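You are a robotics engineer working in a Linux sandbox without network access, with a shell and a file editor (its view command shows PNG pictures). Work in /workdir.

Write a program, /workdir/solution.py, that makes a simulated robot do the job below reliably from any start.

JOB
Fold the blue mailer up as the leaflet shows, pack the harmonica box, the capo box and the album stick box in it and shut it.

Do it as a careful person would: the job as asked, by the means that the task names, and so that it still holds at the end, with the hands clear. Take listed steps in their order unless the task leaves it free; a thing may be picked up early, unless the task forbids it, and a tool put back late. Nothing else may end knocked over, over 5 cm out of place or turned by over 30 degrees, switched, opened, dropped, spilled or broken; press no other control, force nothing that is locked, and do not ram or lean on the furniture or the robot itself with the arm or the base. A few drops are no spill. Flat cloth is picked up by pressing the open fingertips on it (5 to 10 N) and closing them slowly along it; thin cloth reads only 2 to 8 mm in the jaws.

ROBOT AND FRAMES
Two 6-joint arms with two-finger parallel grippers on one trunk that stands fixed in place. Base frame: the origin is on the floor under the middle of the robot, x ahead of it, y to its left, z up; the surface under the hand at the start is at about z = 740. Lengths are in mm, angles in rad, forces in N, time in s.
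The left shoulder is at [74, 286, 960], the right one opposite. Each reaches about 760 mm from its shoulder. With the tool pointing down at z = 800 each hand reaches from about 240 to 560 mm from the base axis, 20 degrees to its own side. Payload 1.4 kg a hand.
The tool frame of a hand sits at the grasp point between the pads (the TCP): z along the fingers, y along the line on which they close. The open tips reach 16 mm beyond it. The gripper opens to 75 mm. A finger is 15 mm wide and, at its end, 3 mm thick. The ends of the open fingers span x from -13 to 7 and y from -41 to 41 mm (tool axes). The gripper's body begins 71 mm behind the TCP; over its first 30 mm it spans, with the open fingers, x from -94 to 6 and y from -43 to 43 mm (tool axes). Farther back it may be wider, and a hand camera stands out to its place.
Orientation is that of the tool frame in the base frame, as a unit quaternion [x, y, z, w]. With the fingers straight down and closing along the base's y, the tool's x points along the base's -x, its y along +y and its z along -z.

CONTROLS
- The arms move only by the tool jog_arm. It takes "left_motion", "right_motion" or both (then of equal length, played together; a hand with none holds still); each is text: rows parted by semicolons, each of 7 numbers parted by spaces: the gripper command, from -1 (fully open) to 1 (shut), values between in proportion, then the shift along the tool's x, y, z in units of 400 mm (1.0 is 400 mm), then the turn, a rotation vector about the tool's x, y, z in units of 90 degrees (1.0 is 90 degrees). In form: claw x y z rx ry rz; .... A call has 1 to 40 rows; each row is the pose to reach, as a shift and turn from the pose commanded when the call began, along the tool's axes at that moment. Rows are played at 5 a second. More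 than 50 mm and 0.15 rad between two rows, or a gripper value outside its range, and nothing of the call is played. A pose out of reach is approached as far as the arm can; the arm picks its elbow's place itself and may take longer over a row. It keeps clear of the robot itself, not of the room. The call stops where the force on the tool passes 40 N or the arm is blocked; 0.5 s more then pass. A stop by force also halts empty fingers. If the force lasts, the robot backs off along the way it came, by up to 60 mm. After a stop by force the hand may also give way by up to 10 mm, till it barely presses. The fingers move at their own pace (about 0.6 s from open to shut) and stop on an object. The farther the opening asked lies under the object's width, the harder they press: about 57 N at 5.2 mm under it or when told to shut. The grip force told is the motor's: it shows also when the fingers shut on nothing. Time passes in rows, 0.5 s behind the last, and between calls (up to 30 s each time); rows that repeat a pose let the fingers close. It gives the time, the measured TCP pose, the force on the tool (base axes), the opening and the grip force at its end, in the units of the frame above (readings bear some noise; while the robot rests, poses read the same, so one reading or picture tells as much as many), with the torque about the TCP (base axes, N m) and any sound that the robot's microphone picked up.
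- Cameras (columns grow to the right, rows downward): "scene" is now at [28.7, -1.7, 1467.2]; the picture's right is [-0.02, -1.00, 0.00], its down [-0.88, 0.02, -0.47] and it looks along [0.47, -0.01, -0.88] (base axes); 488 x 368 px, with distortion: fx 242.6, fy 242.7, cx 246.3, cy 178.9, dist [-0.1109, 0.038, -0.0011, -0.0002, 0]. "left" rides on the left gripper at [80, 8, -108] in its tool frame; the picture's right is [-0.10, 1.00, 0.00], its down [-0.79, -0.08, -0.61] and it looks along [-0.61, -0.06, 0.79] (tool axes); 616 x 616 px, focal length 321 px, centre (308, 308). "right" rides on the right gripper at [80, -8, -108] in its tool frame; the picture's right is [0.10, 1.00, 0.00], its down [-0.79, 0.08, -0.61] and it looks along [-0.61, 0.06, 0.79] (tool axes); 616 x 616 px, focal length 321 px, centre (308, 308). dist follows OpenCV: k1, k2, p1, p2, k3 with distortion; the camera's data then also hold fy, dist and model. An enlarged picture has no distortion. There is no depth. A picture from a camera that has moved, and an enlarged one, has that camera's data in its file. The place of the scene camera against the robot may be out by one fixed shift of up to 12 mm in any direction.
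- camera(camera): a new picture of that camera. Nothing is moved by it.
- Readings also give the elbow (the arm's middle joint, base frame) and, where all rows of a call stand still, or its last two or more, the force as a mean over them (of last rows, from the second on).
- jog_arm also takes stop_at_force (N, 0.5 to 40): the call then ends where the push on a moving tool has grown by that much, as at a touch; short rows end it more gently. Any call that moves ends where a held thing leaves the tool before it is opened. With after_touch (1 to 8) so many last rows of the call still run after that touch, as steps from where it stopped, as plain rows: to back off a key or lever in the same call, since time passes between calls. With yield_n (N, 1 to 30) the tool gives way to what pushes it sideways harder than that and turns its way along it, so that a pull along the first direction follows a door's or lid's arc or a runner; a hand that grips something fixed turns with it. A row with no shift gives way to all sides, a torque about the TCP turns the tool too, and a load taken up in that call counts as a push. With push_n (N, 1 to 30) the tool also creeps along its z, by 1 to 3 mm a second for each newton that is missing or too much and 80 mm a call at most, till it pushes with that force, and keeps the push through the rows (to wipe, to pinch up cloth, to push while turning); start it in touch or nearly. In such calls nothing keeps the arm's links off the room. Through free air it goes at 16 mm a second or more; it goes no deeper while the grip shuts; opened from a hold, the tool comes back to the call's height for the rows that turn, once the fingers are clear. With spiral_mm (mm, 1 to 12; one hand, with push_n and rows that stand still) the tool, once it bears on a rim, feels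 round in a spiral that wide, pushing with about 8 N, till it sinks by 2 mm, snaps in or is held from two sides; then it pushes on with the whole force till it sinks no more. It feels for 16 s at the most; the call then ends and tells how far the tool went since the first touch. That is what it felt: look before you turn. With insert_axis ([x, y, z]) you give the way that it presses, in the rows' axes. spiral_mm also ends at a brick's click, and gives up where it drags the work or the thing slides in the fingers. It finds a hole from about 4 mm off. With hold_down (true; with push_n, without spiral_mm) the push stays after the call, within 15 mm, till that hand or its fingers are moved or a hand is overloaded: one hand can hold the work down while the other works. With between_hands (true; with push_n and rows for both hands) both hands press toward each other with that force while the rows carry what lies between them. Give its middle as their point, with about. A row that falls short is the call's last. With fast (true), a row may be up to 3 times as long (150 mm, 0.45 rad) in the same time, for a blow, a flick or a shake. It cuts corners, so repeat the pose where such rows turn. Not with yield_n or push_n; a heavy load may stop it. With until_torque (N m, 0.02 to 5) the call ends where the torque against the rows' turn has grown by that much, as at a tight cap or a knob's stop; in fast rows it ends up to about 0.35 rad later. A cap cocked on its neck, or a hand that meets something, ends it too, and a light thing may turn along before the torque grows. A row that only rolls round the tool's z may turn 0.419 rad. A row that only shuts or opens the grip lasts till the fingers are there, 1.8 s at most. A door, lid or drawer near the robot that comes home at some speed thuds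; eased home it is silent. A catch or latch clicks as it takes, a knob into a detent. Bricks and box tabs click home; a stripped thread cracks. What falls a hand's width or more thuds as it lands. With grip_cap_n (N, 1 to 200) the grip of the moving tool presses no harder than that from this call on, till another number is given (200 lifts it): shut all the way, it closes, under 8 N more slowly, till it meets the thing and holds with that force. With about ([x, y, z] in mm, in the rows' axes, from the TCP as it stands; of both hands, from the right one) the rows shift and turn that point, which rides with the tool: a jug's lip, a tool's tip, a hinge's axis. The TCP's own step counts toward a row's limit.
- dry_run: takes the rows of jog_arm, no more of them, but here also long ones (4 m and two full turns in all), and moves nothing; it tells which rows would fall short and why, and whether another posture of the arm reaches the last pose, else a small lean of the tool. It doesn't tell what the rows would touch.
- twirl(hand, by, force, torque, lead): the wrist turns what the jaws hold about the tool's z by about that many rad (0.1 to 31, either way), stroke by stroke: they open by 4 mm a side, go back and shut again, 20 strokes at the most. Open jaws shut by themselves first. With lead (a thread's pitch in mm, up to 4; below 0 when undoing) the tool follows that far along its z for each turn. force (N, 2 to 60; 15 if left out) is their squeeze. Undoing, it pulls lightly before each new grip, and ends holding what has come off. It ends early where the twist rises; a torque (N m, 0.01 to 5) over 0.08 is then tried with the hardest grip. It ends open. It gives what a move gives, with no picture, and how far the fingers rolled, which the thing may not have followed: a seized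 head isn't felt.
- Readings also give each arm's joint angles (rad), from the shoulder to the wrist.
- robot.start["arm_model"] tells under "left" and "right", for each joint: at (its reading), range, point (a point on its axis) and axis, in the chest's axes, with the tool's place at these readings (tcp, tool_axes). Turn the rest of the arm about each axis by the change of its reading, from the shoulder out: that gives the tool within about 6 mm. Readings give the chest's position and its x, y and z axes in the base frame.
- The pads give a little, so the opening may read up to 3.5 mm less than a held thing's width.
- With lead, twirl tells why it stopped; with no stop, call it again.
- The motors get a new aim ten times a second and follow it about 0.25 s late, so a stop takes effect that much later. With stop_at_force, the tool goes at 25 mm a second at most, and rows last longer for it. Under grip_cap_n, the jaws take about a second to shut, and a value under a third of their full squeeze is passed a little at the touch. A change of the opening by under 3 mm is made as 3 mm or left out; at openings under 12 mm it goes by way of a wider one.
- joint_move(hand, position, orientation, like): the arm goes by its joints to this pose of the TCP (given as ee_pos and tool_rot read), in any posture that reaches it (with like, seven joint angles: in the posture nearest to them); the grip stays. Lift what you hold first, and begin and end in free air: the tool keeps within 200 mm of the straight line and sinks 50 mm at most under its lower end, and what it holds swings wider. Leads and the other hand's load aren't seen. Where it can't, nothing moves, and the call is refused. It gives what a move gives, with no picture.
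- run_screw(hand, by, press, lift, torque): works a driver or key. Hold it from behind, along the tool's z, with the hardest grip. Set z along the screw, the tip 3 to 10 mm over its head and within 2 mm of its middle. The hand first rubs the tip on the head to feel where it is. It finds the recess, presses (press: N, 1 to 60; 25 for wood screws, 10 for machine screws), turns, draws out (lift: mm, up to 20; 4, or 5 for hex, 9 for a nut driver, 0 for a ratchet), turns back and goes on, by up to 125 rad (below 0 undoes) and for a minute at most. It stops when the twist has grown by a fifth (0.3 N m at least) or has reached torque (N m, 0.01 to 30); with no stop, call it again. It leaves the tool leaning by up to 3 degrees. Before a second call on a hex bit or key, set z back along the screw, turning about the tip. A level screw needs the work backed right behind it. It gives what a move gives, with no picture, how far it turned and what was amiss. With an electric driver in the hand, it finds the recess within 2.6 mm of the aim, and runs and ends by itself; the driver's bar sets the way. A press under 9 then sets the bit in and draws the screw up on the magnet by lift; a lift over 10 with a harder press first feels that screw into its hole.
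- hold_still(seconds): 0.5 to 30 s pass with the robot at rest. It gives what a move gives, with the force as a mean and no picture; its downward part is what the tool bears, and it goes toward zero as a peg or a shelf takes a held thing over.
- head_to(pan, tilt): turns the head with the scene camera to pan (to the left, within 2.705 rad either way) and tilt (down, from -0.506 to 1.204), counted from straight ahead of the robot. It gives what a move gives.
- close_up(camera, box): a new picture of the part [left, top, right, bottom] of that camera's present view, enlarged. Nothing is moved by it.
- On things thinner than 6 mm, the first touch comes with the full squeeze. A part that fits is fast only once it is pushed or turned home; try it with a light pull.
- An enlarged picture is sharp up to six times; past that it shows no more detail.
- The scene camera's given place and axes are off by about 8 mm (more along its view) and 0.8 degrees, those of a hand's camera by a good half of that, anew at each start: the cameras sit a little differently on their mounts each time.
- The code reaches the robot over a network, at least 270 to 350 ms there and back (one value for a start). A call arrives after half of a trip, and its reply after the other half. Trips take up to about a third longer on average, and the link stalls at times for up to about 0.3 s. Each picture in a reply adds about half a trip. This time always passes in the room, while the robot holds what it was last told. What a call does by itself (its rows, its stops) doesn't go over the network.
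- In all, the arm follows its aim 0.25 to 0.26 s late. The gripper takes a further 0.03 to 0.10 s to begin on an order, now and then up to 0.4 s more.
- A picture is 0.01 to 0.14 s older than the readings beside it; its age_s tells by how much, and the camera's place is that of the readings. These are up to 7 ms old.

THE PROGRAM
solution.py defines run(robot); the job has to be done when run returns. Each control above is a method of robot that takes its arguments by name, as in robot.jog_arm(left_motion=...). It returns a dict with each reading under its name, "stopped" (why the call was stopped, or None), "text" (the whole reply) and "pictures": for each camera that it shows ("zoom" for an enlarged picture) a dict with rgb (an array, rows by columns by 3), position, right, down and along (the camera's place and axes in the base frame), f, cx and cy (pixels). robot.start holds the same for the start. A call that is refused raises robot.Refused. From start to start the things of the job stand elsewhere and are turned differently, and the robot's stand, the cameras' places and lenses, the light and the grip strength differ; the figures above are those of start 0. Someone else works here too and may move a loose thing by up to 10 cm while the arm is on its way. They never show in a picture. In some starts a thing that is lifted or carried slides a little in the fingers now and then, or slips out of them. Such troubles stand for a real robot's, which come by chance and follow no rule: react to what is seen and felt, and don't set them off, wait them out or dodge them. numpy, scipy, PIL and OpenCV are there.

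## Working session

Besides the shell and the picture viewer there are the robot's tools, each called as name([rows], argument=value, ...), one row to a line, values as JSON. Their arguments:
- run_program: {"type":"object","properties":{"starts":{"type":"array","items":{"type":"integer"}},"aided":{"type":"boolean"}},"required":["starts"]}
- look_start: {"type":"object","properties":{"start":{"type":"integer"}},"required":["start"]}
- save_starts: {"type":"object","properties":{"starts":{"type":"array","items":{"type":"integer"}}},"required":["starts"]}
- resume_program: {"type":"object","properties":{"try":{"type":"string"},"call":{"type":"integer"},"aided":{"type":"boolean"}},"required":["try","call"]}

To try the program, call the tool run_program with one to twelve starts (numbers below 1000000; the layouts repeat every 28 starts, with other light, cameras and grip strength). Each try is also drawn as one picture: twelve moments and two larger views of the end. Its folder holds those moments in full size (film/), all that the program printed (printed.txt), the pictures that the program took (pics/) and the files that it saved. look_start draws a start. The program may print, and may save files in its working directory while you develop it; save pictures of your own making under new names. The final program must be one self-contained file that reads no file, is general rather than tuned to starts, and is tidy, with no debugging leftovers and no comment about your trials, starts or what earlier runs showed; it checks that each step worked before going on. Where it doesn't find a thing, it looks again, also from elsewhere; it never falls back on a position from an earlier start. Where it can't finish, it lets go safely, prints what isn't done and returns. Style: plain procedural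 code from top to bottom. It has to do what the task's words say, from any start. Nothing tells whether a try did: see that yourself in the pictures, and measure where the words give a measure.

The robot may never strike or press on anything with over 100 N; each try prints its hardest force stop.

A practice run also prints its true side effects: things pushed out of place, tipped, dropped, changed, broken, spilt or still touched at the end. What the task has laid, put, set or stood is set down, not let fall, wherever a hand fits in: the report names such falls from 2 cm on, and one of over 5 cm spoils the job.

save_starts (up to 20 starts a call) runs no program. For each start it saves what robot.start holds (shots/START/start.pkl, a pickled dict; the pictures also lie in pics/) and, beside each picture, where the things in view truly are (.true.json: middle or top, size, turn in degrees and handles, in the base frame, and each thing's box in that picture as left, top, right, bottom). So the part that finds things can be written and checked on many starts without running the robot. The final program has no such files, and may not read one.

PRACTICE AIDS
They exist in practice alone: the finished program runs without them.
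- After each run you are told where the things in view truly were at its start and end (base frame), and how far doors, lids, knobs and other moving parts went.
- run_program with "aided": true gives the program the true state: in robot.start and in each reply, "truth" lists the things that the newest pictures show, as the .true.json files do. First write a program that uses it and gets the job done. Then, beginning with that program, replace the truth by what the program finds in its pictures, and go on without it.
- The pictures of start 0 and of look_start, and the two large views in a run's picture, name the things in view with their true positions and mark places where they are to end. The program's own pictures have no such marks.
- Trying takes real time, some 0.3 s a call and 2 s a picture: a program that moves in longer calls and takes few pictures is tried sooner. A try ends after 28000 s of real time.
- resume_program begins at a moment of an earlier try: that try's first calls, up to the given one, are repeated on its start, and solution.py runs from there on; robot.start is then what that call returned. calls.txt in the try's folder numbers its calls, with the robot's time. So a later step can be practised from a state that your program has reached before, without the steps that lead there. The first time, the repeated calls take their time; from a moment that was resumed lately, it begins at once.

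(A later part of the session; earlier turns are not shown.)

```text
truly, parts that move: blue mailer front wall turns from 90 (shut) to 0 (open) degrees: 0 at the start, 0 to 130.6 on the way, 89.3 at the end; blue mailer right front ear turns from 90 (shut) to 0 (open) degrees: -0 at the start, -0 to 148 on the way, 89.5 at the end; blue mailer left front ear turns from 90 (shut) to 0 (open) degrees: -0 at the start, -0 to 154.7 on the way, 89.5 at the end; blue mailer right outer wall turns from 90 (shut) to 0 (open) degrees: -0 at the start, -0 to 90.4 on the way, 89.6 at the end; blue mailer right wall top turns from 90 (shut) to 0 (open) degrees: 0 at the start, -2 to 90.1 on the way, 88.9 at the end; blue mailer left outer wall turns from 90 (shut) to 0 (open) degrees: -0 at the start, -0 to 90.4 on the way, 89.6 at the end; blue mailer right inner wall turns from 90 (shut) to 0 (open) degrees: 0 at the start, 0 to 133.1 on the way, 90.5 at the end; blue mailer back wall turns from 90 (shut) to 0 (open) degrees: -0 at the start, -0 to 148.2 on the way, 91 at the end
done

start 46: the program ran to its end; ended at 1800 s after 820 calls; force stops 0; side effects: none; picture: runs/072_start46/film.png
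truly, at the start (base frame, mm): blue mailer middle [405.0, 141.0, 741.0], turned -97.0 degrees; harmonica box middle [396.0, -276.0, 756.0], turned 136.0 degrees; blue mailer inside top [409.0, 140.0, 743.0], turned -97.0 degrees; capo box middle [446.0, -224.0, 756.0], turned 136.0 degrees; album stick box middle [495.0, -172.0, 756.0], turned 136.0 degrees; blue mailer front wall middle [310.0, 152.0, 741.0], turned to 0.0 degrees (shut 90.0, open 0.0); blue mailer right front ear middle [296.0, 27.0, 741.0], turned to -0.0 degrees (shut 90.0, open 0.0); blue mailer right outer wall middle [388.0, 2.0, 741.0], turned to -0.0 degrees (shut 90.0, open 0.0); blue mailer right wall top middle [383.0, -38.0, 741.0], turned to 0.0 degrees (shut 90.0, open 0.0); blue mailer right inner wall middle [379.0, -77.0, 741.0], turned to 0.0 degrees (shut 90.0, open 0.0); blue mailer left front ear middle [326.0, 277.0, 741.0], turned to -0.0 degrees (shut 90.0, open 0.0); blue mailer back wall middle [500.0, 129.0, 741.0], turned to -0.0 degrees (shut 90.0, open 0.0); blue mailer right back ear middle [483.0, 4.0, 741.0], turned to 0.0 degrees (shut 90.0, open 0.0); blue mailer left outer wall middle [422.0, 280.0, 741.0], turned to -0.0 degrees (shut 90.0, open 0.0); blue mailer left wall top middle [426.0, 319.0, 741.0], turned to 0.0 degrees (shut 90.0, open 0.0); blue mailer left back ear middle [513.0, 255.0, 741.0], turned to 0.0 degrees (shut 90.0, open 0.0)
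truly, at the end (base frame, mm): blue mailer middle [421.0, 264.0, 741.0], turned -84.0 degrees; harmonica box middle [457.0, 263.0, 751.0], turned -83.0 degrees; capo box middle [400.0, 300.0, 751.0], turned -83.0 degrees; album stick box middle [413.0, 222.0, 751.0], turned -84.0 degrees; blue mailer left wall top middle [411.0, 364.0, 814.0], turned to 90.7 degrees (shut 90.0, open 0.0); blue mailer left front ear middle [378.0, 360.0, 777.0], turned to 89.5 degrees (shut 90.0, open 0.0); blue mailer left outer wall middle [410.0, 367.0, 778.0], turned to 89.6 degrees (shut 90.0, open 0.0); blue mailer left lid wing middle [413.0, 354.0, 785.0], turned to 93.1 degrees (shut 90.0, open 0.0); blue mailer left inner wall middle [411.0, 360.0, 778.0], turned to 88.8 degrees (shut 90.0, open 0.0); blue mailer lid middle [422.0, 264.0, 812.0], turned to 91.3 degrees (shut 90.0, open 0.0); blue mailer front wall middle [362.0, 258.0, 778.0], turned to 89.3 degrees (shut 90.0, open 0.0); blue mailer tuck flap middle [365.0, 258.0, 777.0], turned to 88.4 degrees (shut 90.0, open 0.0); blue mailer back wall middle [479.0, 270.0, 778.0], turned to 91.0 degrees (shut 90.0, open 0.0); blue mailer right wall top middle [432.0, 164.0, 815.0], turned to 88.4 degrees (shut 90.0, open 0.0); order board middle [452.0, -228.0, 744.0], turned 133.0 degrees; blue mailer right lid wing middle [432.0, 174.0, 785.0], turned to 93.7 degrees (shut 90.0, open 0.0)
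truly, parts that move: blue mailer front wall turns from 90 (shut) to 0 (open) degrees: 0 at the start, 0 to 136.7 on the way, 89.3 at the end; blue mailer right front ear turns from 90 (shut) to 0 (open) degrees: -0 at the start, -3.9 to 149.5 on the way, 89.5 at the end; blue mailer right outer wall turns from 90 (shut) to 0 (open) degrees: -0 at the start, -0 to 90.4 on the way, 89.6 at the end; blue mailer right wall top turns from 90 (shut) to 0 (open) degrees: 0 at the start, -2.9 to 89.2 on the way, 88.4 at the end; blue mailer right inner wall turns from 90 (shut) to 0 (open) degrees: 0 at the start, 0 to 135.7 on the way, 91.1 at the end; blue mailer left front ear turns from 90 (shut) to 0 (open) degrees: -0 at the start, -3.9 to 149.1 on the way, 89.5 at the end; blue mailer back wall turns from 90 (shut) to 0 (open) degrees: -0 at the start, -0 to 146.9 on the way, 91 at the end; blue mailer right back ear turns from 90 (shut) to 0 (open) degrees: 0 at the start, -25.3 to 140.1 on the way, 89.5 at the end
done

start 47: the program ran to its end; ended at 1786 s after 814 calls; force stops 1, the hardest at 46 N; side effects: none; picture: runs/072_start47/film.png
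truly, at the start (base frame, mm): blue mailer middle [298.0, 203.0, 741.0], turned -125.0 degrees; harmonica box middle [332.0, -293.0, 756.0], turned -180.0 degrees; blue mailer inside top [301.0, 200.0, 743.0], turned -125.0 degrees; capo box middle [332.0, -221.0, 756.0], turned -180.0 degrees; album stick box middle [331.0, -149.0, 756.0], turned -180.0 degrees; blue mailer back wall middle [377.0, 148.0, 741.0], turned to -0.0 degrees (shut 90.0, open 0.0); blue mailer right back ear middle [303.0, 45.0, 741.0], turned to 0.0 degrees (shut 90.0, open 0.0); order board middle [332.0, -221.0, 744.0], turned -180.0 degrees; blue mailer right outer wall middle [218.0, 88.0, 741.0], turned to -0.0 degrees (shut 90.0, open 0.0); blue mailer right wall top middle [195.0, 55.0, 741.0], turned to 0.0 degrees (shut 90.0, open 0.0); blue mailer right lid wing middle [385.0, -4.0, 741.0], turned to 0.0 degrees (shut 90.0, open 0.0); blue mailer lid middle [453.0, 94.0, 741.0], turned to -0.0 degrees (shut 90.0, open 0.0); blue mailer front wall middle [220.0, 257.0, 741.0], turned to 0.0 degrees (shut 90.0, open 0.0); blue mailer right inner wall middle [172.0, 23.0, 741.0], turned to 0.0 degrees (shut 90.0, open 0.0); blue mailer left back ear middle [448.0, 252.0, 741.0], turned to 0.0 degrees (shut 90.0, open 0.0); blue mailer left outer wall middle [378.0, 317.0, 741.0], turned to -0.0 degrees (shut 90.0, open 0.0)
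truly, at the end (base frame, mm): blue mailer middle [400.0, 264.0, 741.0], turned -85.0 degrees; harmonica box middle [433.0, 266.0, 751.0], turned -84.0 degrees; capo box middle [381.0, 301.0, 751.0], turned -85.0 degrees; album stick box middle [393.0, 220.0, 751.0], turned -86.0 degrees; blue mailer left wall top middle [390.0, 364.0, 815.0], turned to 89.9 degrees (shut 90.0, open 0.0); blue mailer left front ear middle [357.0, 361.0, 777.0], turned to 89.5 degrees (shut 90.0, open 0.0); blue mailer left outer wall middle [390.0, 367.0, 778.0], turned to 89.6 degrees (shut 90.0, open 0.0); blue mailer left lid wing middle [393.0, 355.0, 785.0], turned to 91.9 degrees (shut 90.0, open 0.0); blue mailer left inner wall middle [391.0, 360.0, 779.0], turned to 89.5 degrees (shut 90.0, open 0.0); blue mailer left back ear middle [422.0, 367.0, 776.0], turned to 89.5 degrees (shut 90.0, open 0.0); blue mailer lid middle [400.0, 264.0, 812.0], turned to 91.3 degrees (shut 90.0, open 0.0); purple mini plug middle [442.0, 657.0, 754.0], turned 90.0 degrees; blue mailer front wall middle [340.0, 258.0, 778.0], turned to 89.3 degrees (shut 90.0, open 0.0); blue mailer tuck flap middle [343.0, 259.0, 777.0], turned to 88.4 degrees (shut 90.0, open 0.0); red mini plug middle [442.0, 689.0, 754.0], turned 90.0 degrees; blue mailer back wall middle [458.0, 269.0, 778.0], turned to 91.0 degrees (shut 90.0, open 0.0)
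truly, parts that move: blue mailer back wall turns from 90 (shut) to 0 (open) degrees: -0 at the start, -0 to 146.3 on the way, 91 at the end; blue mailer right back ear turns from 90 (shut) to 0 (open) degrees: 0 at the start, -23.8 to 146.4 on the way, 89.5 at the end; blue mailer right outer wall turns from 90 (shut) to 0 (open) degrees: -0 at the start, -0 to 90.4 on the way, 89.6 at the end; blue mailer right wall top turns from 90 (shut) to 0 (open) degrees: 0 at the start, -2 to 91.6 on the way, 89.9 at the end; blue mailer right lid wing turns from 90 (shut) to 0 (open) degrees: 0 at the start, -2.5 to 160.2 on the way, 95.2 at the end; blue mailer lid turns from 90 (shut) to 0 (open) degrees: -0 at the start, -3.7 to 91.3 on the way, 91.3 at the end; blue mailer front wall turns from 90 (shut) to 0 (open) degrees: 0 at the start, 0 to 139.1 on the way, 89.3 at the end; blue mailer right inner wall turns from 90 (shut) to 0 (open) degrees: 0 at the start, 0 to 136.8 on the way, 89.5 at the end
done

start 48: the program ran to its end; ended at 1951 s after 877 calls; force stops 0; side effects: none; picture: runs/072_start48/film.png
truly, at the start (base frame, mm): blue mailer middle [351.0, 141.0, 741.0], turned -114.0 degrees; harmonica box middle [405.0, -187.0, 756.0], turned -40.0 degrees; blue mailer inside top [354.0, 140.0, 743.0], turned -114.0 degrees; capo box middle [358.0, -242.0, 756.0], turned -40.0 degrees; album stick box middle [312.0, -298.0, 756.0], turned -40.0 degrees; blue mailer front wall middle [264.0, 180.0, 741.0], turned to 0.0 degrees (shut 90.0, open 0.0); blue mailer right outer wall middle [295.0, 13.0, 741.0], turned to -0.0 degrees (shut 90.0, open 0.0); blue mailer right front ear middle [214.0, 63.0, 741.0], turned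 to -0.0 degrees (shut 90.0, open 0.0); blue mailer back wall middle [438.0, 103.0, 741.0], turned to -0.0 degrees (shut 90.0, open 0.0); blue mailer right back ear middle [386.0, -12.0, 741.0], turned to 0.0 degrees (shut 90.0, open 0.0); blue mailer right wall top middle [279.0, -23.0, 741.0], turned to 0.0 degrees (shut 90.0, open 0.0); order board middle [358.0, -242.0, 744.0], turned -40.0 degrees; blue mailer left outer wall middle [407.0, 270.0, 741.0], turned to -0.0 degrees (shut 90.0, open 0.0); blue mailer left front ear middle [315.0, 295.0, 741.0], turned to -0.0 degrees (shut 90.0, open 0.0); blue mailer right inner wall middle [263.0, -59.0, 741.0], turned to 0.0 degrees (shut 90.0, open 0.0); blue mailer left back ear middle [488.0, 219.0, 741.0], turned to 0.0 degrees (shut 90.0, open 0.0)
truly, at the end (base frame, mm): blue mailer middle [464.0, 251.0, 741.0], turned -87.0 degrees; harmonica box middle [496.0, 255.0, 751.0], turned 93.0 degrees; capo box middle [441.0, 288.0, 751.0], turned 94.0 degrees; album stick box middle [449.0, 209.0, 751.0], turned 93.0 degrees; blue mailer left wall top middle [459.0, 351.0, 815.0], turned to 90.3 degrees (shut 90.0, open 0.0); blue mailer left front ear middle [426.0, 349.0, 777.0], turned to 89.5 degrees (shut 90.0, open 0.0); blue mailer left outer wall middle [459.0, 354.0, 778.0], turned to 89.6 degrees (shut 90.0, open 0.0); blue mailer left lid wing middle [461.0, 340.0, 785.0], turned to 94.4 degrees (shut 90.0, open 0.0); blue mailer left inner wall middle [459.0, 347.0, 779.0], turned to 89.1 degrees (shut 90.0, open 0.0); blue mailer front wall middle [405.0, 247.0, 778.0], turned to 89.4 degrees (shut 90.0, open 0.0); blue mailer tuck flap middle [408.0, 248.0, 777.0], turned to 88.1 degrees (shut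 90.0, open 0.0); blue mailer lid middle [465.0, 251.0, 812.0], turned to 91.5 degrees (shut 90.0, open 0.0); order board middle [361.0, -244.0, 744.0], turned -42.0 degrees; purple mini plug middle [492.0, 657.0, 754.0], turned 90.0 degrees; red mini plug middle [492.0, 689.0, 754.0], turned 90.0 degrees; blue mailer back wall middle [523.0, 254.0, 778.0], turned to 90.8 degrees (shut 90.0, open 0.0)
truly, parts that move: blue mailer front wall turns from 90 (shut) to 0 (open) degrees: 0 at the start, 0 to 137.2 on the way, 89.4 at the end; blue mailer right outer wall turns from 90 (shut) to 0 (open) degrees: -0 at the start, -0.1 to 90.4 on the way, 89.6 at the end; blue mailer right front ear turns from 90 (shut) to 0 (open) degrees: -0 at the start, -4.9 to 152.1 on the way, 89.5 at the end; blue mailer back wall turns from 90 (shut) to 0 (open) degrees: -0 at the start, -0 to 145.7 on the way, 90.8 at the end; blue mailer right back ear turns from 90 (shut) to 0 (open) degrees: 0 at the start, -22 to 141.7 on the way, 89.5 at the end; blue mailer right wall top turns from 90 (shut) to 0 (open) degrees: 0 at the start, -2.4 to 89 on the way, 88.3 at the end; blue mailer left outer wall turns from 90 (shut) to 0 (open) degrees: -0 at the start, -0 to 90.4 on the way, 89.6 at the end; blue mailer left front ear turns from 90 (shut) to 0 (open) degrees: -0 at the start, -4.9 to 147.9 on the way, 89.5 at the end
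done

start 49: the program ran to its end; ended at 1813 s after 807 calls; force stops 0; side effects: none; picture: runs/072_start49/film.png
truly, at the start (base frame, mm): blue mailer middle [354.0, 102.0, 741.0], turned -101.0 degrees; harmonica box middle [300.0, -235.0, 756.0], turned 81.0 degrees; blue mailer inside top [358.0, 101.0, 743.0], turned -101.0 degrees; capo box middle [371.0, -247.0, 756.0], turned 81.0 degrees; album stick box middle [442.0, -258.0, 756.0], turned 81.0 degrees; order board middle [371.0, -247.0, 744.0], turned 81.0 degrees; blue mailer right front ear middle [237.0, -4.0, 741.0], turned to -0.0 degrees (shut 90.0, open 0.0); blue mailer front wall middle [261.0, 120.0, 741.0], turned to 0.0 degrees (shut 90.0, open 0.0); blue mailer right outer wall middle [327.0, -36.0, 741.0], turned to -0.0 degrees (shut 90.0, open 0.0); blue mailer right inner wall middle [311.0, -113.0, 741.0], turned to 0.0 degrees (shut 90.0, open 0.0); blue mailer right wall top middle [319.0, -75.0, 741.0], turned to 0.0 degrees (shut 90.0, open 0.0); blue mailer right back ear middle [422.0, -41.0, 741.0], turned to 0.0 degrees (shut 90.0, open 0.0); blue mailer back wall middle [448.0, 83.0, 741.0], turned to -0.0 degrees (shut 90.0, open 0.0); blue mailer left front ear middle [287.0, 244.0, 741.0], turned to -0.0 degrees (shut 90.0, open 0.0); blue mailer left outer wall middle [382.0, 239.0, 741.0], turned to -0.0 degrees (shut 90.0, open 0.0); blue mailer right lid wing middle [517.0, -53.0, 741.0], turned to 0.0 degrees (shut 90.0, open 0.0)
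truly, at the end (base frame, mm): blue mailer middle [424.0, 267.0, 741.0], turned -85.0 degrees; harmonica box middle [459.0, 267.0, 751.0], turned 97.0 degrees; capo box middle [403.0, 304.0, 751.0], turned -83.0 degrees; album stick box middle [416.0, 227.0, 751.0], turned -84.0 degrees; blue mailer left wall top middle [415.0, 366.0, 815.0], turned to 88.7 degrees (shut 90.0, open 0.0); blue mailer left front ear middle [382.0, 363.0, 777.0], turned to 89.5 degrees (shut 90.0, open 0.0); blue mailer left outer wall middle [415.0, 370.0, 778.0], turned to 89.6 degrees (shut 90.0, open 0.0); blue mailer left lid wing middle [417.0, 357.0, 785.0], turned to 93.2 degrees (shut 90.0, open 0.0); blue mailer left inner wall middle [415.0, 363.0, 779.0], turned to 90.7 degrees (shut 90.0, open 0.0); blue mailer lid middle [424.0, 267.0, 812.0], turned to 91.2 degrees (shut 90.0, open 0.0); blue mailer front wall middle [365.0, 261.0, 778.0], turned to 89.3 degrees (shut 90.0, open 0.0); blue mailer tuck flap middle [368.0, 262.0, 777.0], turned to 88.4 degrees (shut 90.0, open 0.0); purple mini plug middle [492.0, 657.0, 754.0], turned 90.0 degrees; blue mailer back wall middle [482.0, 272.0, 778.0], turned to 91.0 degrees (shut 90.0, open 0.0); order board middle [371.0, -247.0, 744.0], turned 81.0 degrees; red mini plug middle [492.0, 689.0, 754.0], turned 90.0 degrees
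truly, parts that move: blue mailer right front ear turns from 90 (shut) to 0 (open) degrees: -0 at the start, -7.4 to 151.6 on the way, 89.5 at the end; blue mailer front wall turns from 90 (shut) to 0 (open) degrees: 0 at the start, 0 to 138.6 on the way, 89.3 at the end; blue mailer right outer wall turns from 90 (shut) to 0 (open) degrees: -0 at the start, -0 to 90.3 on the way, 89.7 at the end; blue mailer right inner wall turns from 90 (shut) to 0 (open) degrees: 0 at the start, 0 to 134.2 on the way, 95.6 at the end; blue mailer right wall top turns from 90 (shut) to 0 (open) degrees: 0 at the start, -2.2 to 84.3 on the way, 83.8 at the end; blue mailer right back ear turns from 90 (shut) to 0 (open) degrees: 0 at the start, -23.7 to 144 on the way, 89.5 at the end; blue mailer back wall turns from 90 (shut) to 0 (open) degrees: -0 at the start, -0 to 146.3 on the way, 91 at the end; blue mailer left front ear turns from 90 (shut) to 0 (open) degrees: -0 at the start, -7.4 to 150.9 on the way, 89.5 at the end
done

start 50: the program ran to its end; ended at 1807 s after 804 calls; force stops 0; side effects: none; picture: runs/072_start50/film.png
truly, at the start (base frame, mm): blue mailer middle [342.0, 94.0, 741.0], turned -79.0 degrees; harmonica box middle [488.0, -262.0, 756.0], turned -92.0 degrees; blue mailer inside top [346.0, 95.0, 743.0], turned -79.0 degrees; capo box middle [416.0, -260.0, 756.0], turned -92.0 degrees; album stick box middle [344.0, -257.0, 756.0], turned -92.0 degrees; blue mailer front wall middle [248.0, 76.0, 741.0], turned to 0.0 degrees (shut 90.0, open 0.0); blue mailer right inner wall middle [383.0, -121.0, 741.0], turned to 0.0 degrees (shut 90.0, open 0.0); order board middle [416.0, -260.0, 744.0], turned -92.0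 degrees; blue mailer back wall middle [436.0, 112.0, 741.0], turned to -0.0 degrees (shut 90.0, open 0.0); blue mailer right wall top middle [375.0, -83.0, 741.0], turned to 0.0 degrees (shut 90.0, open 0.0); blue mailer right outer wall middle [368.0, -44.0, 741.0], turned to -0.0 degrees (shut 90.0, open 0.0); blue mailer right front ear middle [273.0, -48.0, 741.0], turned to -0.0 degrees (shut 90.0, open 0.0); blue mailer left outer wall middle [316.0, 232.0, 741.0], turned to -0.0 degrees (shut 90.0, open 0.0); blue mailer left front ear middle [226.0, 201.0, 741.0], turned to -0.0 degrees (shut 90.0, open 0.0); blue mailer right back ear middle [458.0, -13.0, 741.0], turned to 0.0 degrees (shut 90.0, open 0.0); blue mailer left back ear middle [411.0, 236.0, 741.0], turned to 0.0 degrees (shut 90.0, open 0.0)
truly, at the end (base frame, mm): blue mailer middle [410.0, 219.0, 741.0], turned -85.0 degrees; harmonica box middle [445.0, 224.0, 751.0], turned 95.0 degrees; capo box middle [391.0, 257.0, 751.0], turned 96.0 degrees; album stick box middle [402.0, 178.0, 751.0], turned 95.0 degrees; blue mailer left wall top middle [400.0, 319.0, 815.0], turned to 88.8 degrees (shut 90.0, open 0.0); blue mailer left front ear middle [367.0, 316.0, 777.0], turned to 89.5 degrees (shut 90.0, open 0.0); blue mailer left outer wall middle [400.0, 322.0, 778.0], turned to 89.6 degrees (shut 90.0, open 0.0); blue mailer left inner wall middle [401.0, 315.0, 779.0], turned to 90.7 degrees (shut 90.0, open 0.0); blue mailer left lid wing middle [403.0, 309.0, 785.0], turned to 94.0 degrees (shut 90.0, open 0.0); purple mini plug middle [492.0, 607.0, 754.0], turned 90.0 degrees; red mini plug middle [492.0, 639.0, 754.0], turned 90.0 degrees; blue mailer lid middle [410.0, 219.0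, 812.0], turned to 91.3 degrees (shut 90.0, open 0.0); blue mailer front wall middle [350.0, 214.0, 778.0], turned to 89.3 degrees (shut 90.0, open 0.0); blue mailer tuck flap middle [353.0, 214.0, 777.0], turned to 88.4 degrees (shut 90.0, open 0.0); green mini plug middle [492.0, 671.0, 754.0], turned 90.0 degrees; order board middle [416.0, -260.0, 744.0], turned -92.0 degrees
truly, parts that move: blue mailer front wall turns from 90 (shut) to 0 (open) degrees: 0 at the start, 0 to 138.8 on the way, 89.3 at the end; blue mailer right inner wall turns from 90 (shut) to 0 (open) degrees: 0 at the start, 0 to 134.3 on the way, 90.2 at the end; blue mailer back wall turns from 90 (shut) to 0 (open) degrees: -0 at the start, -0.1 to 145.3 on the way, 91 at the end; blue mailer right wall top turns from 90 (shut) to 0 (open) degrees: 0 at the start, -2.5 to 89.9 on the way, 89.3 at the end; blue mailer right outer wall turns from 90 (shut) to 0 (open) degrees: -0 at the start, -0.1 to 90.3 on the way, 89.6 at the end; blue mailer right front ear turns from 90 (shut) to 0 (open) degrees: -0 at the start, -7.9 to 150.9 on the way, 89.5 at the end; blue mailer left outer wall turns from 90 (shut) to 0 (open) degrees: -0 at the start, -1.1 to 90.4 on the way, 89.6 at the end; blue mailer left front ear turns from 90 (shut) to 0 (open) degrees: -0 at the start, -7.9 to 150.4 on the way, 89.5 at the end
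done

start 51: the program ran to its end; ended at 1833 s after 854 calls; force stops 0; side effects: none; picture: runs/072_start51/film.png
truly, at the start (base frame, mm): blue mailer middle [458.0, 145.0, 741.0], turned -61.0 degrees; harmonica box middle [341.0, -339.0, 756.0], turned 160.0 degrees; blue mailer inside top [462.0, 147.0, 743.0], turned -61.0 degrees; capo box middle [366.0, -271.0, 756.0], turned 160.0 degrees; album stick box middle [390.0, -203.0, 756.0], turned 160.0 degrees; blue mailer front wall middle [375.0, 98.0, 741.0], turned to 0.0 degrees (shut 90.0, open 0.0); blue mailer left front ear middle [315.0, 209.0, 741.0], turned to -0.0 degrees (shut 90.0, open 0.0); order board middle [366.0, -271.0, 744.0], turned 160.0 degrees; blue mailer right front ear middle [438.0, -12.0, 741.0], turned to -0.0 degrees (shut 90.0, open 0.0); blue mailer left outer wall middle [390.0, 267.0, 741.0], turned to -0.0 degrees (shut 90.0, open 0.0); blue mailer left wall top middle [371.0, 302.0, 741.0], turned to 0.0 degrees (shut 90.0, open 0.0); blue mailer right outer wall middle [527.0, 22.0, 741.0], turned to -0.0 degrees (shut 90.0, open 0.0); blue mailer left inner wall middle [352.0, 336.0, 741.0], turned to 0.0 degrees (shut 90.0, open 0.0); blue mailer right wall top middle [546.0, -13.0, 741.0], turned to 0.0 degrees (shut 90.0, open 0.0); blue mailer back wall middle [542.0, 191.0, 741.0], turned to -0.0 degrees (shut 90.0, open 0.0); blue mailer right inner wall middle [565.0, -47.0, 741.0], turned to 0.0 degrees (shut 90.0, open 0.0)
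truly, at the end (base frame, mm): blue mailer middle [420.0, 244.0, 741.0], turned -84.0 degrees; blue mailer left wall top middle [409.0, 343.0, 815.0], turned to 89.7 degrees (shut 90.0, open 0.0); blue mailer left front ear middle [376.0, 340.0, 777.0], turned to 89.5 degrees (shut 90.0, open 0.0); blue mailer left outer wall middle [408.0, 347.0, 778.0], turned to 89.6 degrees (shut 90.0, open 0.0); blue mailer left lid wing middle [411.0, 334.0, 785.0], turned to 93.3 degrees (shut 90.0, open 0.0); blue mailer left inner wall middle [409.0, 339.0, 779.0], turned to 89.8 degrees (shut 90.0, open 0.0); blue mailer lid middle [420.0, 244.0, 812.0], turned to 91.3 degrees (shut 90.0, open 0.0); blue mailer front wall middle [361.0, 237.0, 778.0], turned to 89.3 degrees (shut 90.0, open 0.0); blue mailer tuck flap middle [364.0, 237.0, 777.0], turned to 88.4 degrees (shut 90.0, open 0.0); order board middle [366.0, -271.0, 744.0], turned 160.0 degrees; blue mailer back wall middle [478.0, 250.0, 778.0], turned to 91.0 degrees (shut 90.0, open 0.0); purple mini plug middle [542.0, 657.0, 754.0], turned 90.0 degrees; red mini plug middle [542.0, 689.0, 754.0], turned 90.0 degrees; blue mailer right wall top middle [431.0, 144.0, 815.0], turned to 89.9 degrees (shut 90.0, open 0.0); blue mailer right lid wing middle [431.0, 155.0, 785.0], turned to 95.1 degrees (shut 90.0, open 0.0); blue mailer right front ear middle [398.0, 141.0, 777.0], turned to 89.5 degrees (shut 90.0, open 0.0)
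truly, parts that move: blue mailer front wall turns from 90 (shut) to 0 (open) degrees: 0 at the start, 0 to 138.6 on the way, 89.3 at the end; blue mailer left front ear turns from 90 (shut) to 0 (open) degrees: -0 at the start, -7.3 to 148.7 on the way, 89.5 at the end; blue mailer right front ear turns from 90 (shut) to 0 (open) degrees: -0 at the start, -7.3 to 149.4 on the way, 89.5 at the end; blue mailer left outer wall turns from 90 (shut) to 0 (open) degrees: -0 at the start, -0 to 90.4 on the way, 89.6 at the end; blue mailer left wall top turns from 90 (shut) to 0 (open) degrees: 0 at the start, -0.9 to 90.1 on the way, 89.7 at the end; blue mailer right outer wall turns from 90 (shut) to 0 (open) degrees: -0 at the start, -0 to 90.4 on the way, 89.6 at the end; blue mailer left inner wall turns from 90 (shut) to 0 (open) degrees: 0 at the start, 0 to 134.9 on the way, 89.8 at the end; blue mailer right wall top turns from 90 (shut) to 0 (open) degrees: 0 at the start, -1.5 to 90.5 on the way, 89.9 at the end
done

start 52: the program ran to its end; ended at 1831 s after 845 calls; force stops 0; side effects: none; picture: runs/072_start52/film.png
truly, at the start (base frame, mm): blue mailer middle [300.0, 176.0, 741.0], turned -65.0 degrees; harmonica box middle [400.0, -234.0, 756.0], turned -123.0 degrees; blue mailer inside top [303.0, 178.0, 743.0], turned -65.0 degrees; capo box middle [339.0, -194.0, 756.0], turned -123.0 degrees; album stick box middle [279.0, -155.0, 756.0], turned -123.0 degrees; order board middle [339.0, -194.0, 744.0], turned -123.0 degrees; blue mailer right inner wall middle [392.0, -23.0, 741.0], turned to 0.0 degrees (shut 90.0, open 0.0); blue mailer front wall middle [213.0, 136.0, 741.0], turned to 0.0 degrees (shut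 90.0, open 0.0); blue mailer right outer wall middle [358.0, 49.0, 741.0], turned to -0.0 degrees (shut 90.0, open 0.0); blue mailer right front ear middle [267.0, 22.0, 741.0], turned to -0.0 degrees (shut 90.0, open 0.0); blue mailer right wall top middle [375.0, 13.0, 741.0], turned to 0.0 degrees (shut 90.0, open 0.0); blue mailer back wall middle [387.0, 216.0, 741.0], turned to -0.0 degrees (shut 90.0, open 0.0); blue mailer right back ear middle [438.0, 101.0, 741.0], turned to 0.0 degrees (shut 90.0, open 0.0); blue mailer left outer wall middle [241.0, 303.0, 741.0], turned to -0.0 degrees (shut 90.0, open 0.0); blue mailer left front ear middle [161.0, 251.0, 741.0], turned to -0.0 degrees (shut 90.0, open 0.0); blue mailer left back ear middle [332.0, 330.0, 741.0], turned to 0.0 degrees (shut 90.0, open 0.0)
truly, at the end (base frame, mm): blue mailer middle [398.0, 282.0, 741.0], turned -85.0 degrees; harmonica box middle [433.0, 281.0, 751.0], turned -86.0 degrees; blue mailer inside top [402.0, 282.0, 743.0], turned -85.0 degrees; capo box middle [379.0, 323.0, 751.0], turned -84.0 degrees; album stick box middle [392.0, 236.0, 751.0], turned -85.0 degrees; blue mailer left wall top middle [389.0, 382.0, 815.0], turned to 89.2 degrees (shut 90.0, open 0.0); blue mailer left front ear middle [356.0, 379.0, 777.0], turned to 89.5 degrees (shut 90.0, open 0.0); blue mailer left outer wall middle [389.0, 385.0, 778.0], turned to 89.6 degrees (shut 90.0, open 0.0); blue mailer left lid wing middle [391.0, 373.0, 785.0], turned to 92.8 degrees (shut 90.0, open 0.0); blue mailer left inner wall middle [389.0, 378.0, 779.0], turned to 90.2 degrees (shut 90.0, open 0.0); blue mailer lid middle [398.0, 282.0, 812.0], turned to 91.3 degrees (shut 90.0, open 0.0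); blue mailer front wall middle [338.0, 277.0, 778.0], turned to 89.3 degrees (shut 90.0, open 0.0); blue mailer tuck flap middle [341.0, 277.0, 777.0], turned to 88.4 degrees (shut 90.0, open 0.0); blue mailer back wall middle [456.0, 287.0, 778.0], turned to 91.0 degrees (shut 90.0, open 0.0); purple mini plug middle [442.0, 707.0, 754.0], turned 90.0 degrees; red mini plug middle [442.0, 739.0, 754.0], turned 90.0 degrees
truly, parts that move: blue mailer right inner wall turns from 90 (shut) to 0 (open) degrees: 0 at the start, 0 to 135.6 on the way, 90.6 at the end; blue mailer front wall turns from 90 (shut) to 0 (open) degrees: 0 at the start, 0 to 138.5 on the way, 89.3 at the end; blue mailer right outer wall turns from 90 (shut) to 0 (open) degrees: -0 at the start, -0 to 90.3 on the way, 89.6 at the end; blue mailer right front ear turns from 90 (shut) to 0 (open) degrees: -0 at the start, -7.2 to 149.6 on the way, 89.5 at the end; blue mailer right wall top turns from 90 (shut) to 0 (open) degrees: 0 at the start, -1.5 to 90 on the way, 88.8 at the end; blue mailer back wall turns from 90 (shut) to 0 (open) degrees: -0 at the start, -0 to 146.5 on the way, 91 at the end; blue mailer right back ear turns from 90 (shut) to 0 (open) degrees: 0 at the start, -24.4 to 144.2 on the way, 89.5 at the end; blue mailer left outer wall turns from 90 (shut) to 0 (open) degrees: -0 at the start, -0 to 90.4 on the way, 89.6 at the end
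done

start 54: the program ran to its end; ended at 2424 s after 1031 calls; force stops 2, the hardest at 40 N; side effects: none; picture: runs/072_start54/film.png
truly, at the start (base frame, mm): blue mailer middle [412.0, 243.0, 741.0], turned -86.0 degrees; harmonica box middle [352.0, -112.0, 756.0], turned 94.0 degrees; blue mailer inside top [416.0, 243.0, 743.0], turned -86.0 degrees; capo box middle [424.0, -107.0, 756.0], turned 94.0 degrees; album stick box middle [496.0, -103.0, 756.0], turned 94.0 degrees; blue mailer front wall middle [317.0, 236.0, 741.0], turned to 0.0 degrees (shut 90.0, open 0.0); blue mailer right front ear middle [327.0, 110.0, 741.0], turned to -0.0 degrees (shut 90.0, open 0.0); blue mailer right outer wall middle [422.0, 103.0, 741.0], turned to -0.0 degrees (shut 90.0, open 0.0); blue mailer left front ear middle [308.0, 362.0, 741.0], turned to -0.0 degrees (shut 90.0, open 0.0); blue mailer right wall top middle [425.0, 64.0, 741.0], turned to 0.0 degrees (shut 90.0, open 0.0); blue mailer back wall middle [507.0, 250.0, 741.0], turned to -0.0 degrees (shut 90.0, open 0.0); blue mailer left outer wall middle [401.0, 383.0, 741.0], turned to -0.0 degrees (shut 90.0, open 0.0); blue mailer right back ear middle [515.0, 124.0, 741.0], turned to 0.0 degrees (shut 90.0, open 0.0); blue mailer right inner wall middle [428.0, 24.0, 741.0], turned to 0.0 degrees (shut 90.0, open 0.0); blue mailer left wall top middle [398.0, 422.0, 741.0], turned to 0.0 degrees (shut 90.0, open 0.0); blue mailer left back ear middle [496.0, 376.0, 741.0], turned to 0.0 degrees (shut 90.0, open 0.0)
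truly, at the end (base frame, mm): blue mailer middle [447.0, 239.0, 741.0], turned -88.0 degrees; blue mailer inside top [451.0, 240.0, 743.0], turned -88.0 degrees; capo box middle [431.0, 279.0, 751.0], turned -88.0 degrees; album stick box middle [436.0, 200.0, 751.0], turned 92.0 degrees; blue mailer left wall top middle [443.0, 340.0, 815.0], turned to 88.3 degrees (shut 90.0, open 0.0); blue mailer left front ear middle [410.0, 338.0, 777.0], turned to 89.5 degrees (shut 90.0, open 0.0); blue mailer left outer wall middle [443.0, 343.0, 778.0], turned to 89.6 degrees (shut 90.0, open 0.0); blue mailer left lid wing middle [445.0, 330.0, 785.0], turned to 93.2 degrees (shut 90.0, open 0.0); blue mailer left inner wall middle [443.0, 336.0, 779.0], turned to 91.1 degrees (shut 90.0, open 0.0); blue mailer front wall middle [387.0, 237.0, 778.0], turned to 89.3 degrees (shut 90.0, open 0.0); blue mailer tuck flap middle [390.0, 238.0, 777.0], turned to 88.4 degrees (shut 90.0, open 0.0); blue mailer lid middle [447.0, 239.0, 812.0], turned to 91.3 degrees (shut 90.0, open 0.0); blue mailer back wall middle [505.0, 241.0, 778.0], turned to 91.0 degrees (shut 90.0, open 0.0); blue mailer right wall top middle [450.0, 139.0, 815.0], turned to 82.3 degrees (shut 90.0, open 0.0); blue mailer right front ear middle [417.0, 138.0, 777.0], turned to 89.5 degrees (shut 90.0, open 0.0); blue mailer right lid wing middle [451.0, 148.0, 785.0], turned to 91.1 degrees (shut 90.0, open 0.0)
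truly, parts that move: blue mailer front wall turns from 90 (shut) to 0 (open) degrees: 0 at the start, 0 to 136.1 on the way, 89.3 at the end; blue mailer right front ear turns from 90 (shut) to 0 (open) degrees: -0 at the start, -3.1 to 151.5 on the way, 89.5 at the end; blue mailer right outer wall turns from 90 (shut) to 0 (open) degrees: -0 at the start, -0.6 to 90.4 on the way, 89.7 at the end; blue mailer left front ear turns from 90 (shut) to 0 (open) degrees: -0 at the start, -3.1 to 145.3 on the way, 89.5 at the end; blue mailer right wall top turns from 90 (shut) to 0 (open) degrees: 0 at the start, -3.1 to 83.7 on the way, 82.3 at the end; blue mailer back wall turns from 90 (shut) to 0 (open) degrees: -0 at the start, -0.5 to 146.4 on the way, 91 at the end; blue mailer left outer wall turns from 90 (shut) to 0 (open) degrees: -0 at the start, -0.1 to 90.4 on the way, 89.6 at the end; blue mailer right back ear turns from 90 (shut) to 0 (open) degrees: 0 at the start, -23.9 to 144.7 on the way, 89.5 at the end
TROUBLE in rside t=1266 the right side's tabs did not click home
done

start 55: the program ran to its end; ended at 2300 s after 1007 calls; force stops 2, the hardest at 44 N; side effects: none; picture: runs/072_start55/film.png
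truly, at the start (base frame, mm): blue mailer middle [349.0, 261.0, 741.0], turned -95.0 degrees; harmonica box middle [356.0, -142.0, 756.0], turned 21.0 degrees; blue mailer inside top [353.0, 260.0, 743.0], turned -95.0 degrees; capo box middle [382.0, -210.0, 756.0], turned 21.0 degrees; album stick box middle [407.0, -277.0, 756.0], turned 21.0 degrees; order board middle [382.0, -210.0, 744.0], turned 21.0 degrees; blue mailer right outer wall middle [337.0, 121.0, 741.0], turned to -0.0 degrees (shut 90.0, open 0.0); blue mailer right inner wall middle [331.0, 42.0, 741.0], turned to 0.0 degrees (shut 90.0, open 0.0); blue mailer front wall middle [254.0, 269.0, 741.0], turned to 0.0 degrees (shut 90.0, open 0.0); blue mailer right front ear middle [244.0, 143.0, 741.0], turned to -0.0 degrees (shut 90.0, open 0.0); blue mailer back wall middle [444.0, 253.0, 741.0], turned to -0.0 degrees (shut 90.0, open 0.0); blue mailer right back ear middle [432.0, 127.0, 741.0], turned to 0.0 degrees (shut 90.0, open 0.0); blue mailer right wall top middle [334.0, 82.0, 741.0], turned to 0.0 degrees (shut 90.0, open 0.0); blue mailer right lid wing middle [527.0, 126.0, 741.0], turned to 0.0 degrees (shut 90.0, open 0.0); blue mailer left outer wall middle [360.0, 400.0, 741.0], turned to -0.0 degrees (shut 90.0, open 0.0); blue mailer lid middle [537.0, 245.0, 741.0], turned to -0.0 degrees (shut 90.0, open 0.0)
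truly, at the end (base frame, mm): blue mailer middle [392.0, 271.0, 741.0], turned -84.0 degrees; harmonica box middle [428.0, 271.0, 751.0], turned 98.0 degrees; capo box middle [372.0, 307.0, 751.0], turned 96.0 degrees; album stick box middle [385.0, 227.0, 751.0], turned 97.0 degrees; blue mailer left wall top middle [383.0, 370.0, 815.0], turned to 89.8 degrees (shut 90.0, open 0.0); blue mailer left front ear middle [350.0, 367.0, 777.0], turned to 89.5 degrees (shut 90.0, open 0.0); blue mailer left outer wall middle [382.0, 374.0, 778.0], turned to 89.6 degrees (shut 90.0, open 0.0); blue mailer left lid wing middle [385.0, 361.0, 785.0], turned to 92.0 degrees (shut 90.0, open 0.0); blue mailer left inner wall middle [383.0, 367.0, 779.0], turned to 89.6 degrees (shut 90.0, open 0.0); blue mailer lid middle [393.0, 271.0, 812.0], turned to 91.3 degrees (shut 90.0, open 0.0); blue mailer front wall middle [333.0, 265.0, 778.0], turned to 89.3 degrees (shut 90.0, open 0.0); blue mailer tuck flap middle [336.0, 265.0, 777.0], turned to 88.4 degrees (shut 90.0, open 0.0); blue mailer back wall middle [450.0, 276.0, 778.0], turned to 91.0 degrees (shut 90.0, open 0.0); purple mini plug middle [492.0, 707.0, 754.0], turned 90.0 degrees; order board middle [385.0, -216.0, 744.0], turned 18.0 degrees; blue mailer right wall top middle [402.0, 171.0, 815.0], turned to 89.2 degrees (shut 90.0, open 0.0)
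truly, parts that move: blue mailer right outer wall turns from 90 (shut) to 0 (open) degrees: -0 at the start, -0 to 90.4 on the way, 89.6 at the end; blue mailer right inner wall turns from 90 (shut) to 0 (open) degrees: 0 at the start, 0 to 133.6 on the way, 90.3 at the end; blue mailer front wall turns from 90 (shut) to 0 (open) degrees: 0 at the start, 0 to 137.2 on the way, 89.3 at the end; blue mailer right front ear turns from 90 (shut) to 0 (open) degrees: -0 at the start, -4.8 to 149.2 on the way, 89.5 at the end; blue mailer back wall turns from 90 (shut) to 0 (open) degrees: -0 at the start, -0 to 146.4 on the way, 91 at the end; blue mailer right back ear turns from 90 (shut) to 0 (open) degrees: 0 at the start, -24 to 140.8 on the way, 89.5 at the end; blue mailer right wall top turns from 90 (shut) to 0 (open) degrees: 0 at the start, -2.6 to 90.1 on the way, 89.2 at the end; blue mailer right lid wing turns from 90 (shut) to 0 (open) degrees: 0 at the start, 0 to 156.7 on the way, 93 at the end
done
```

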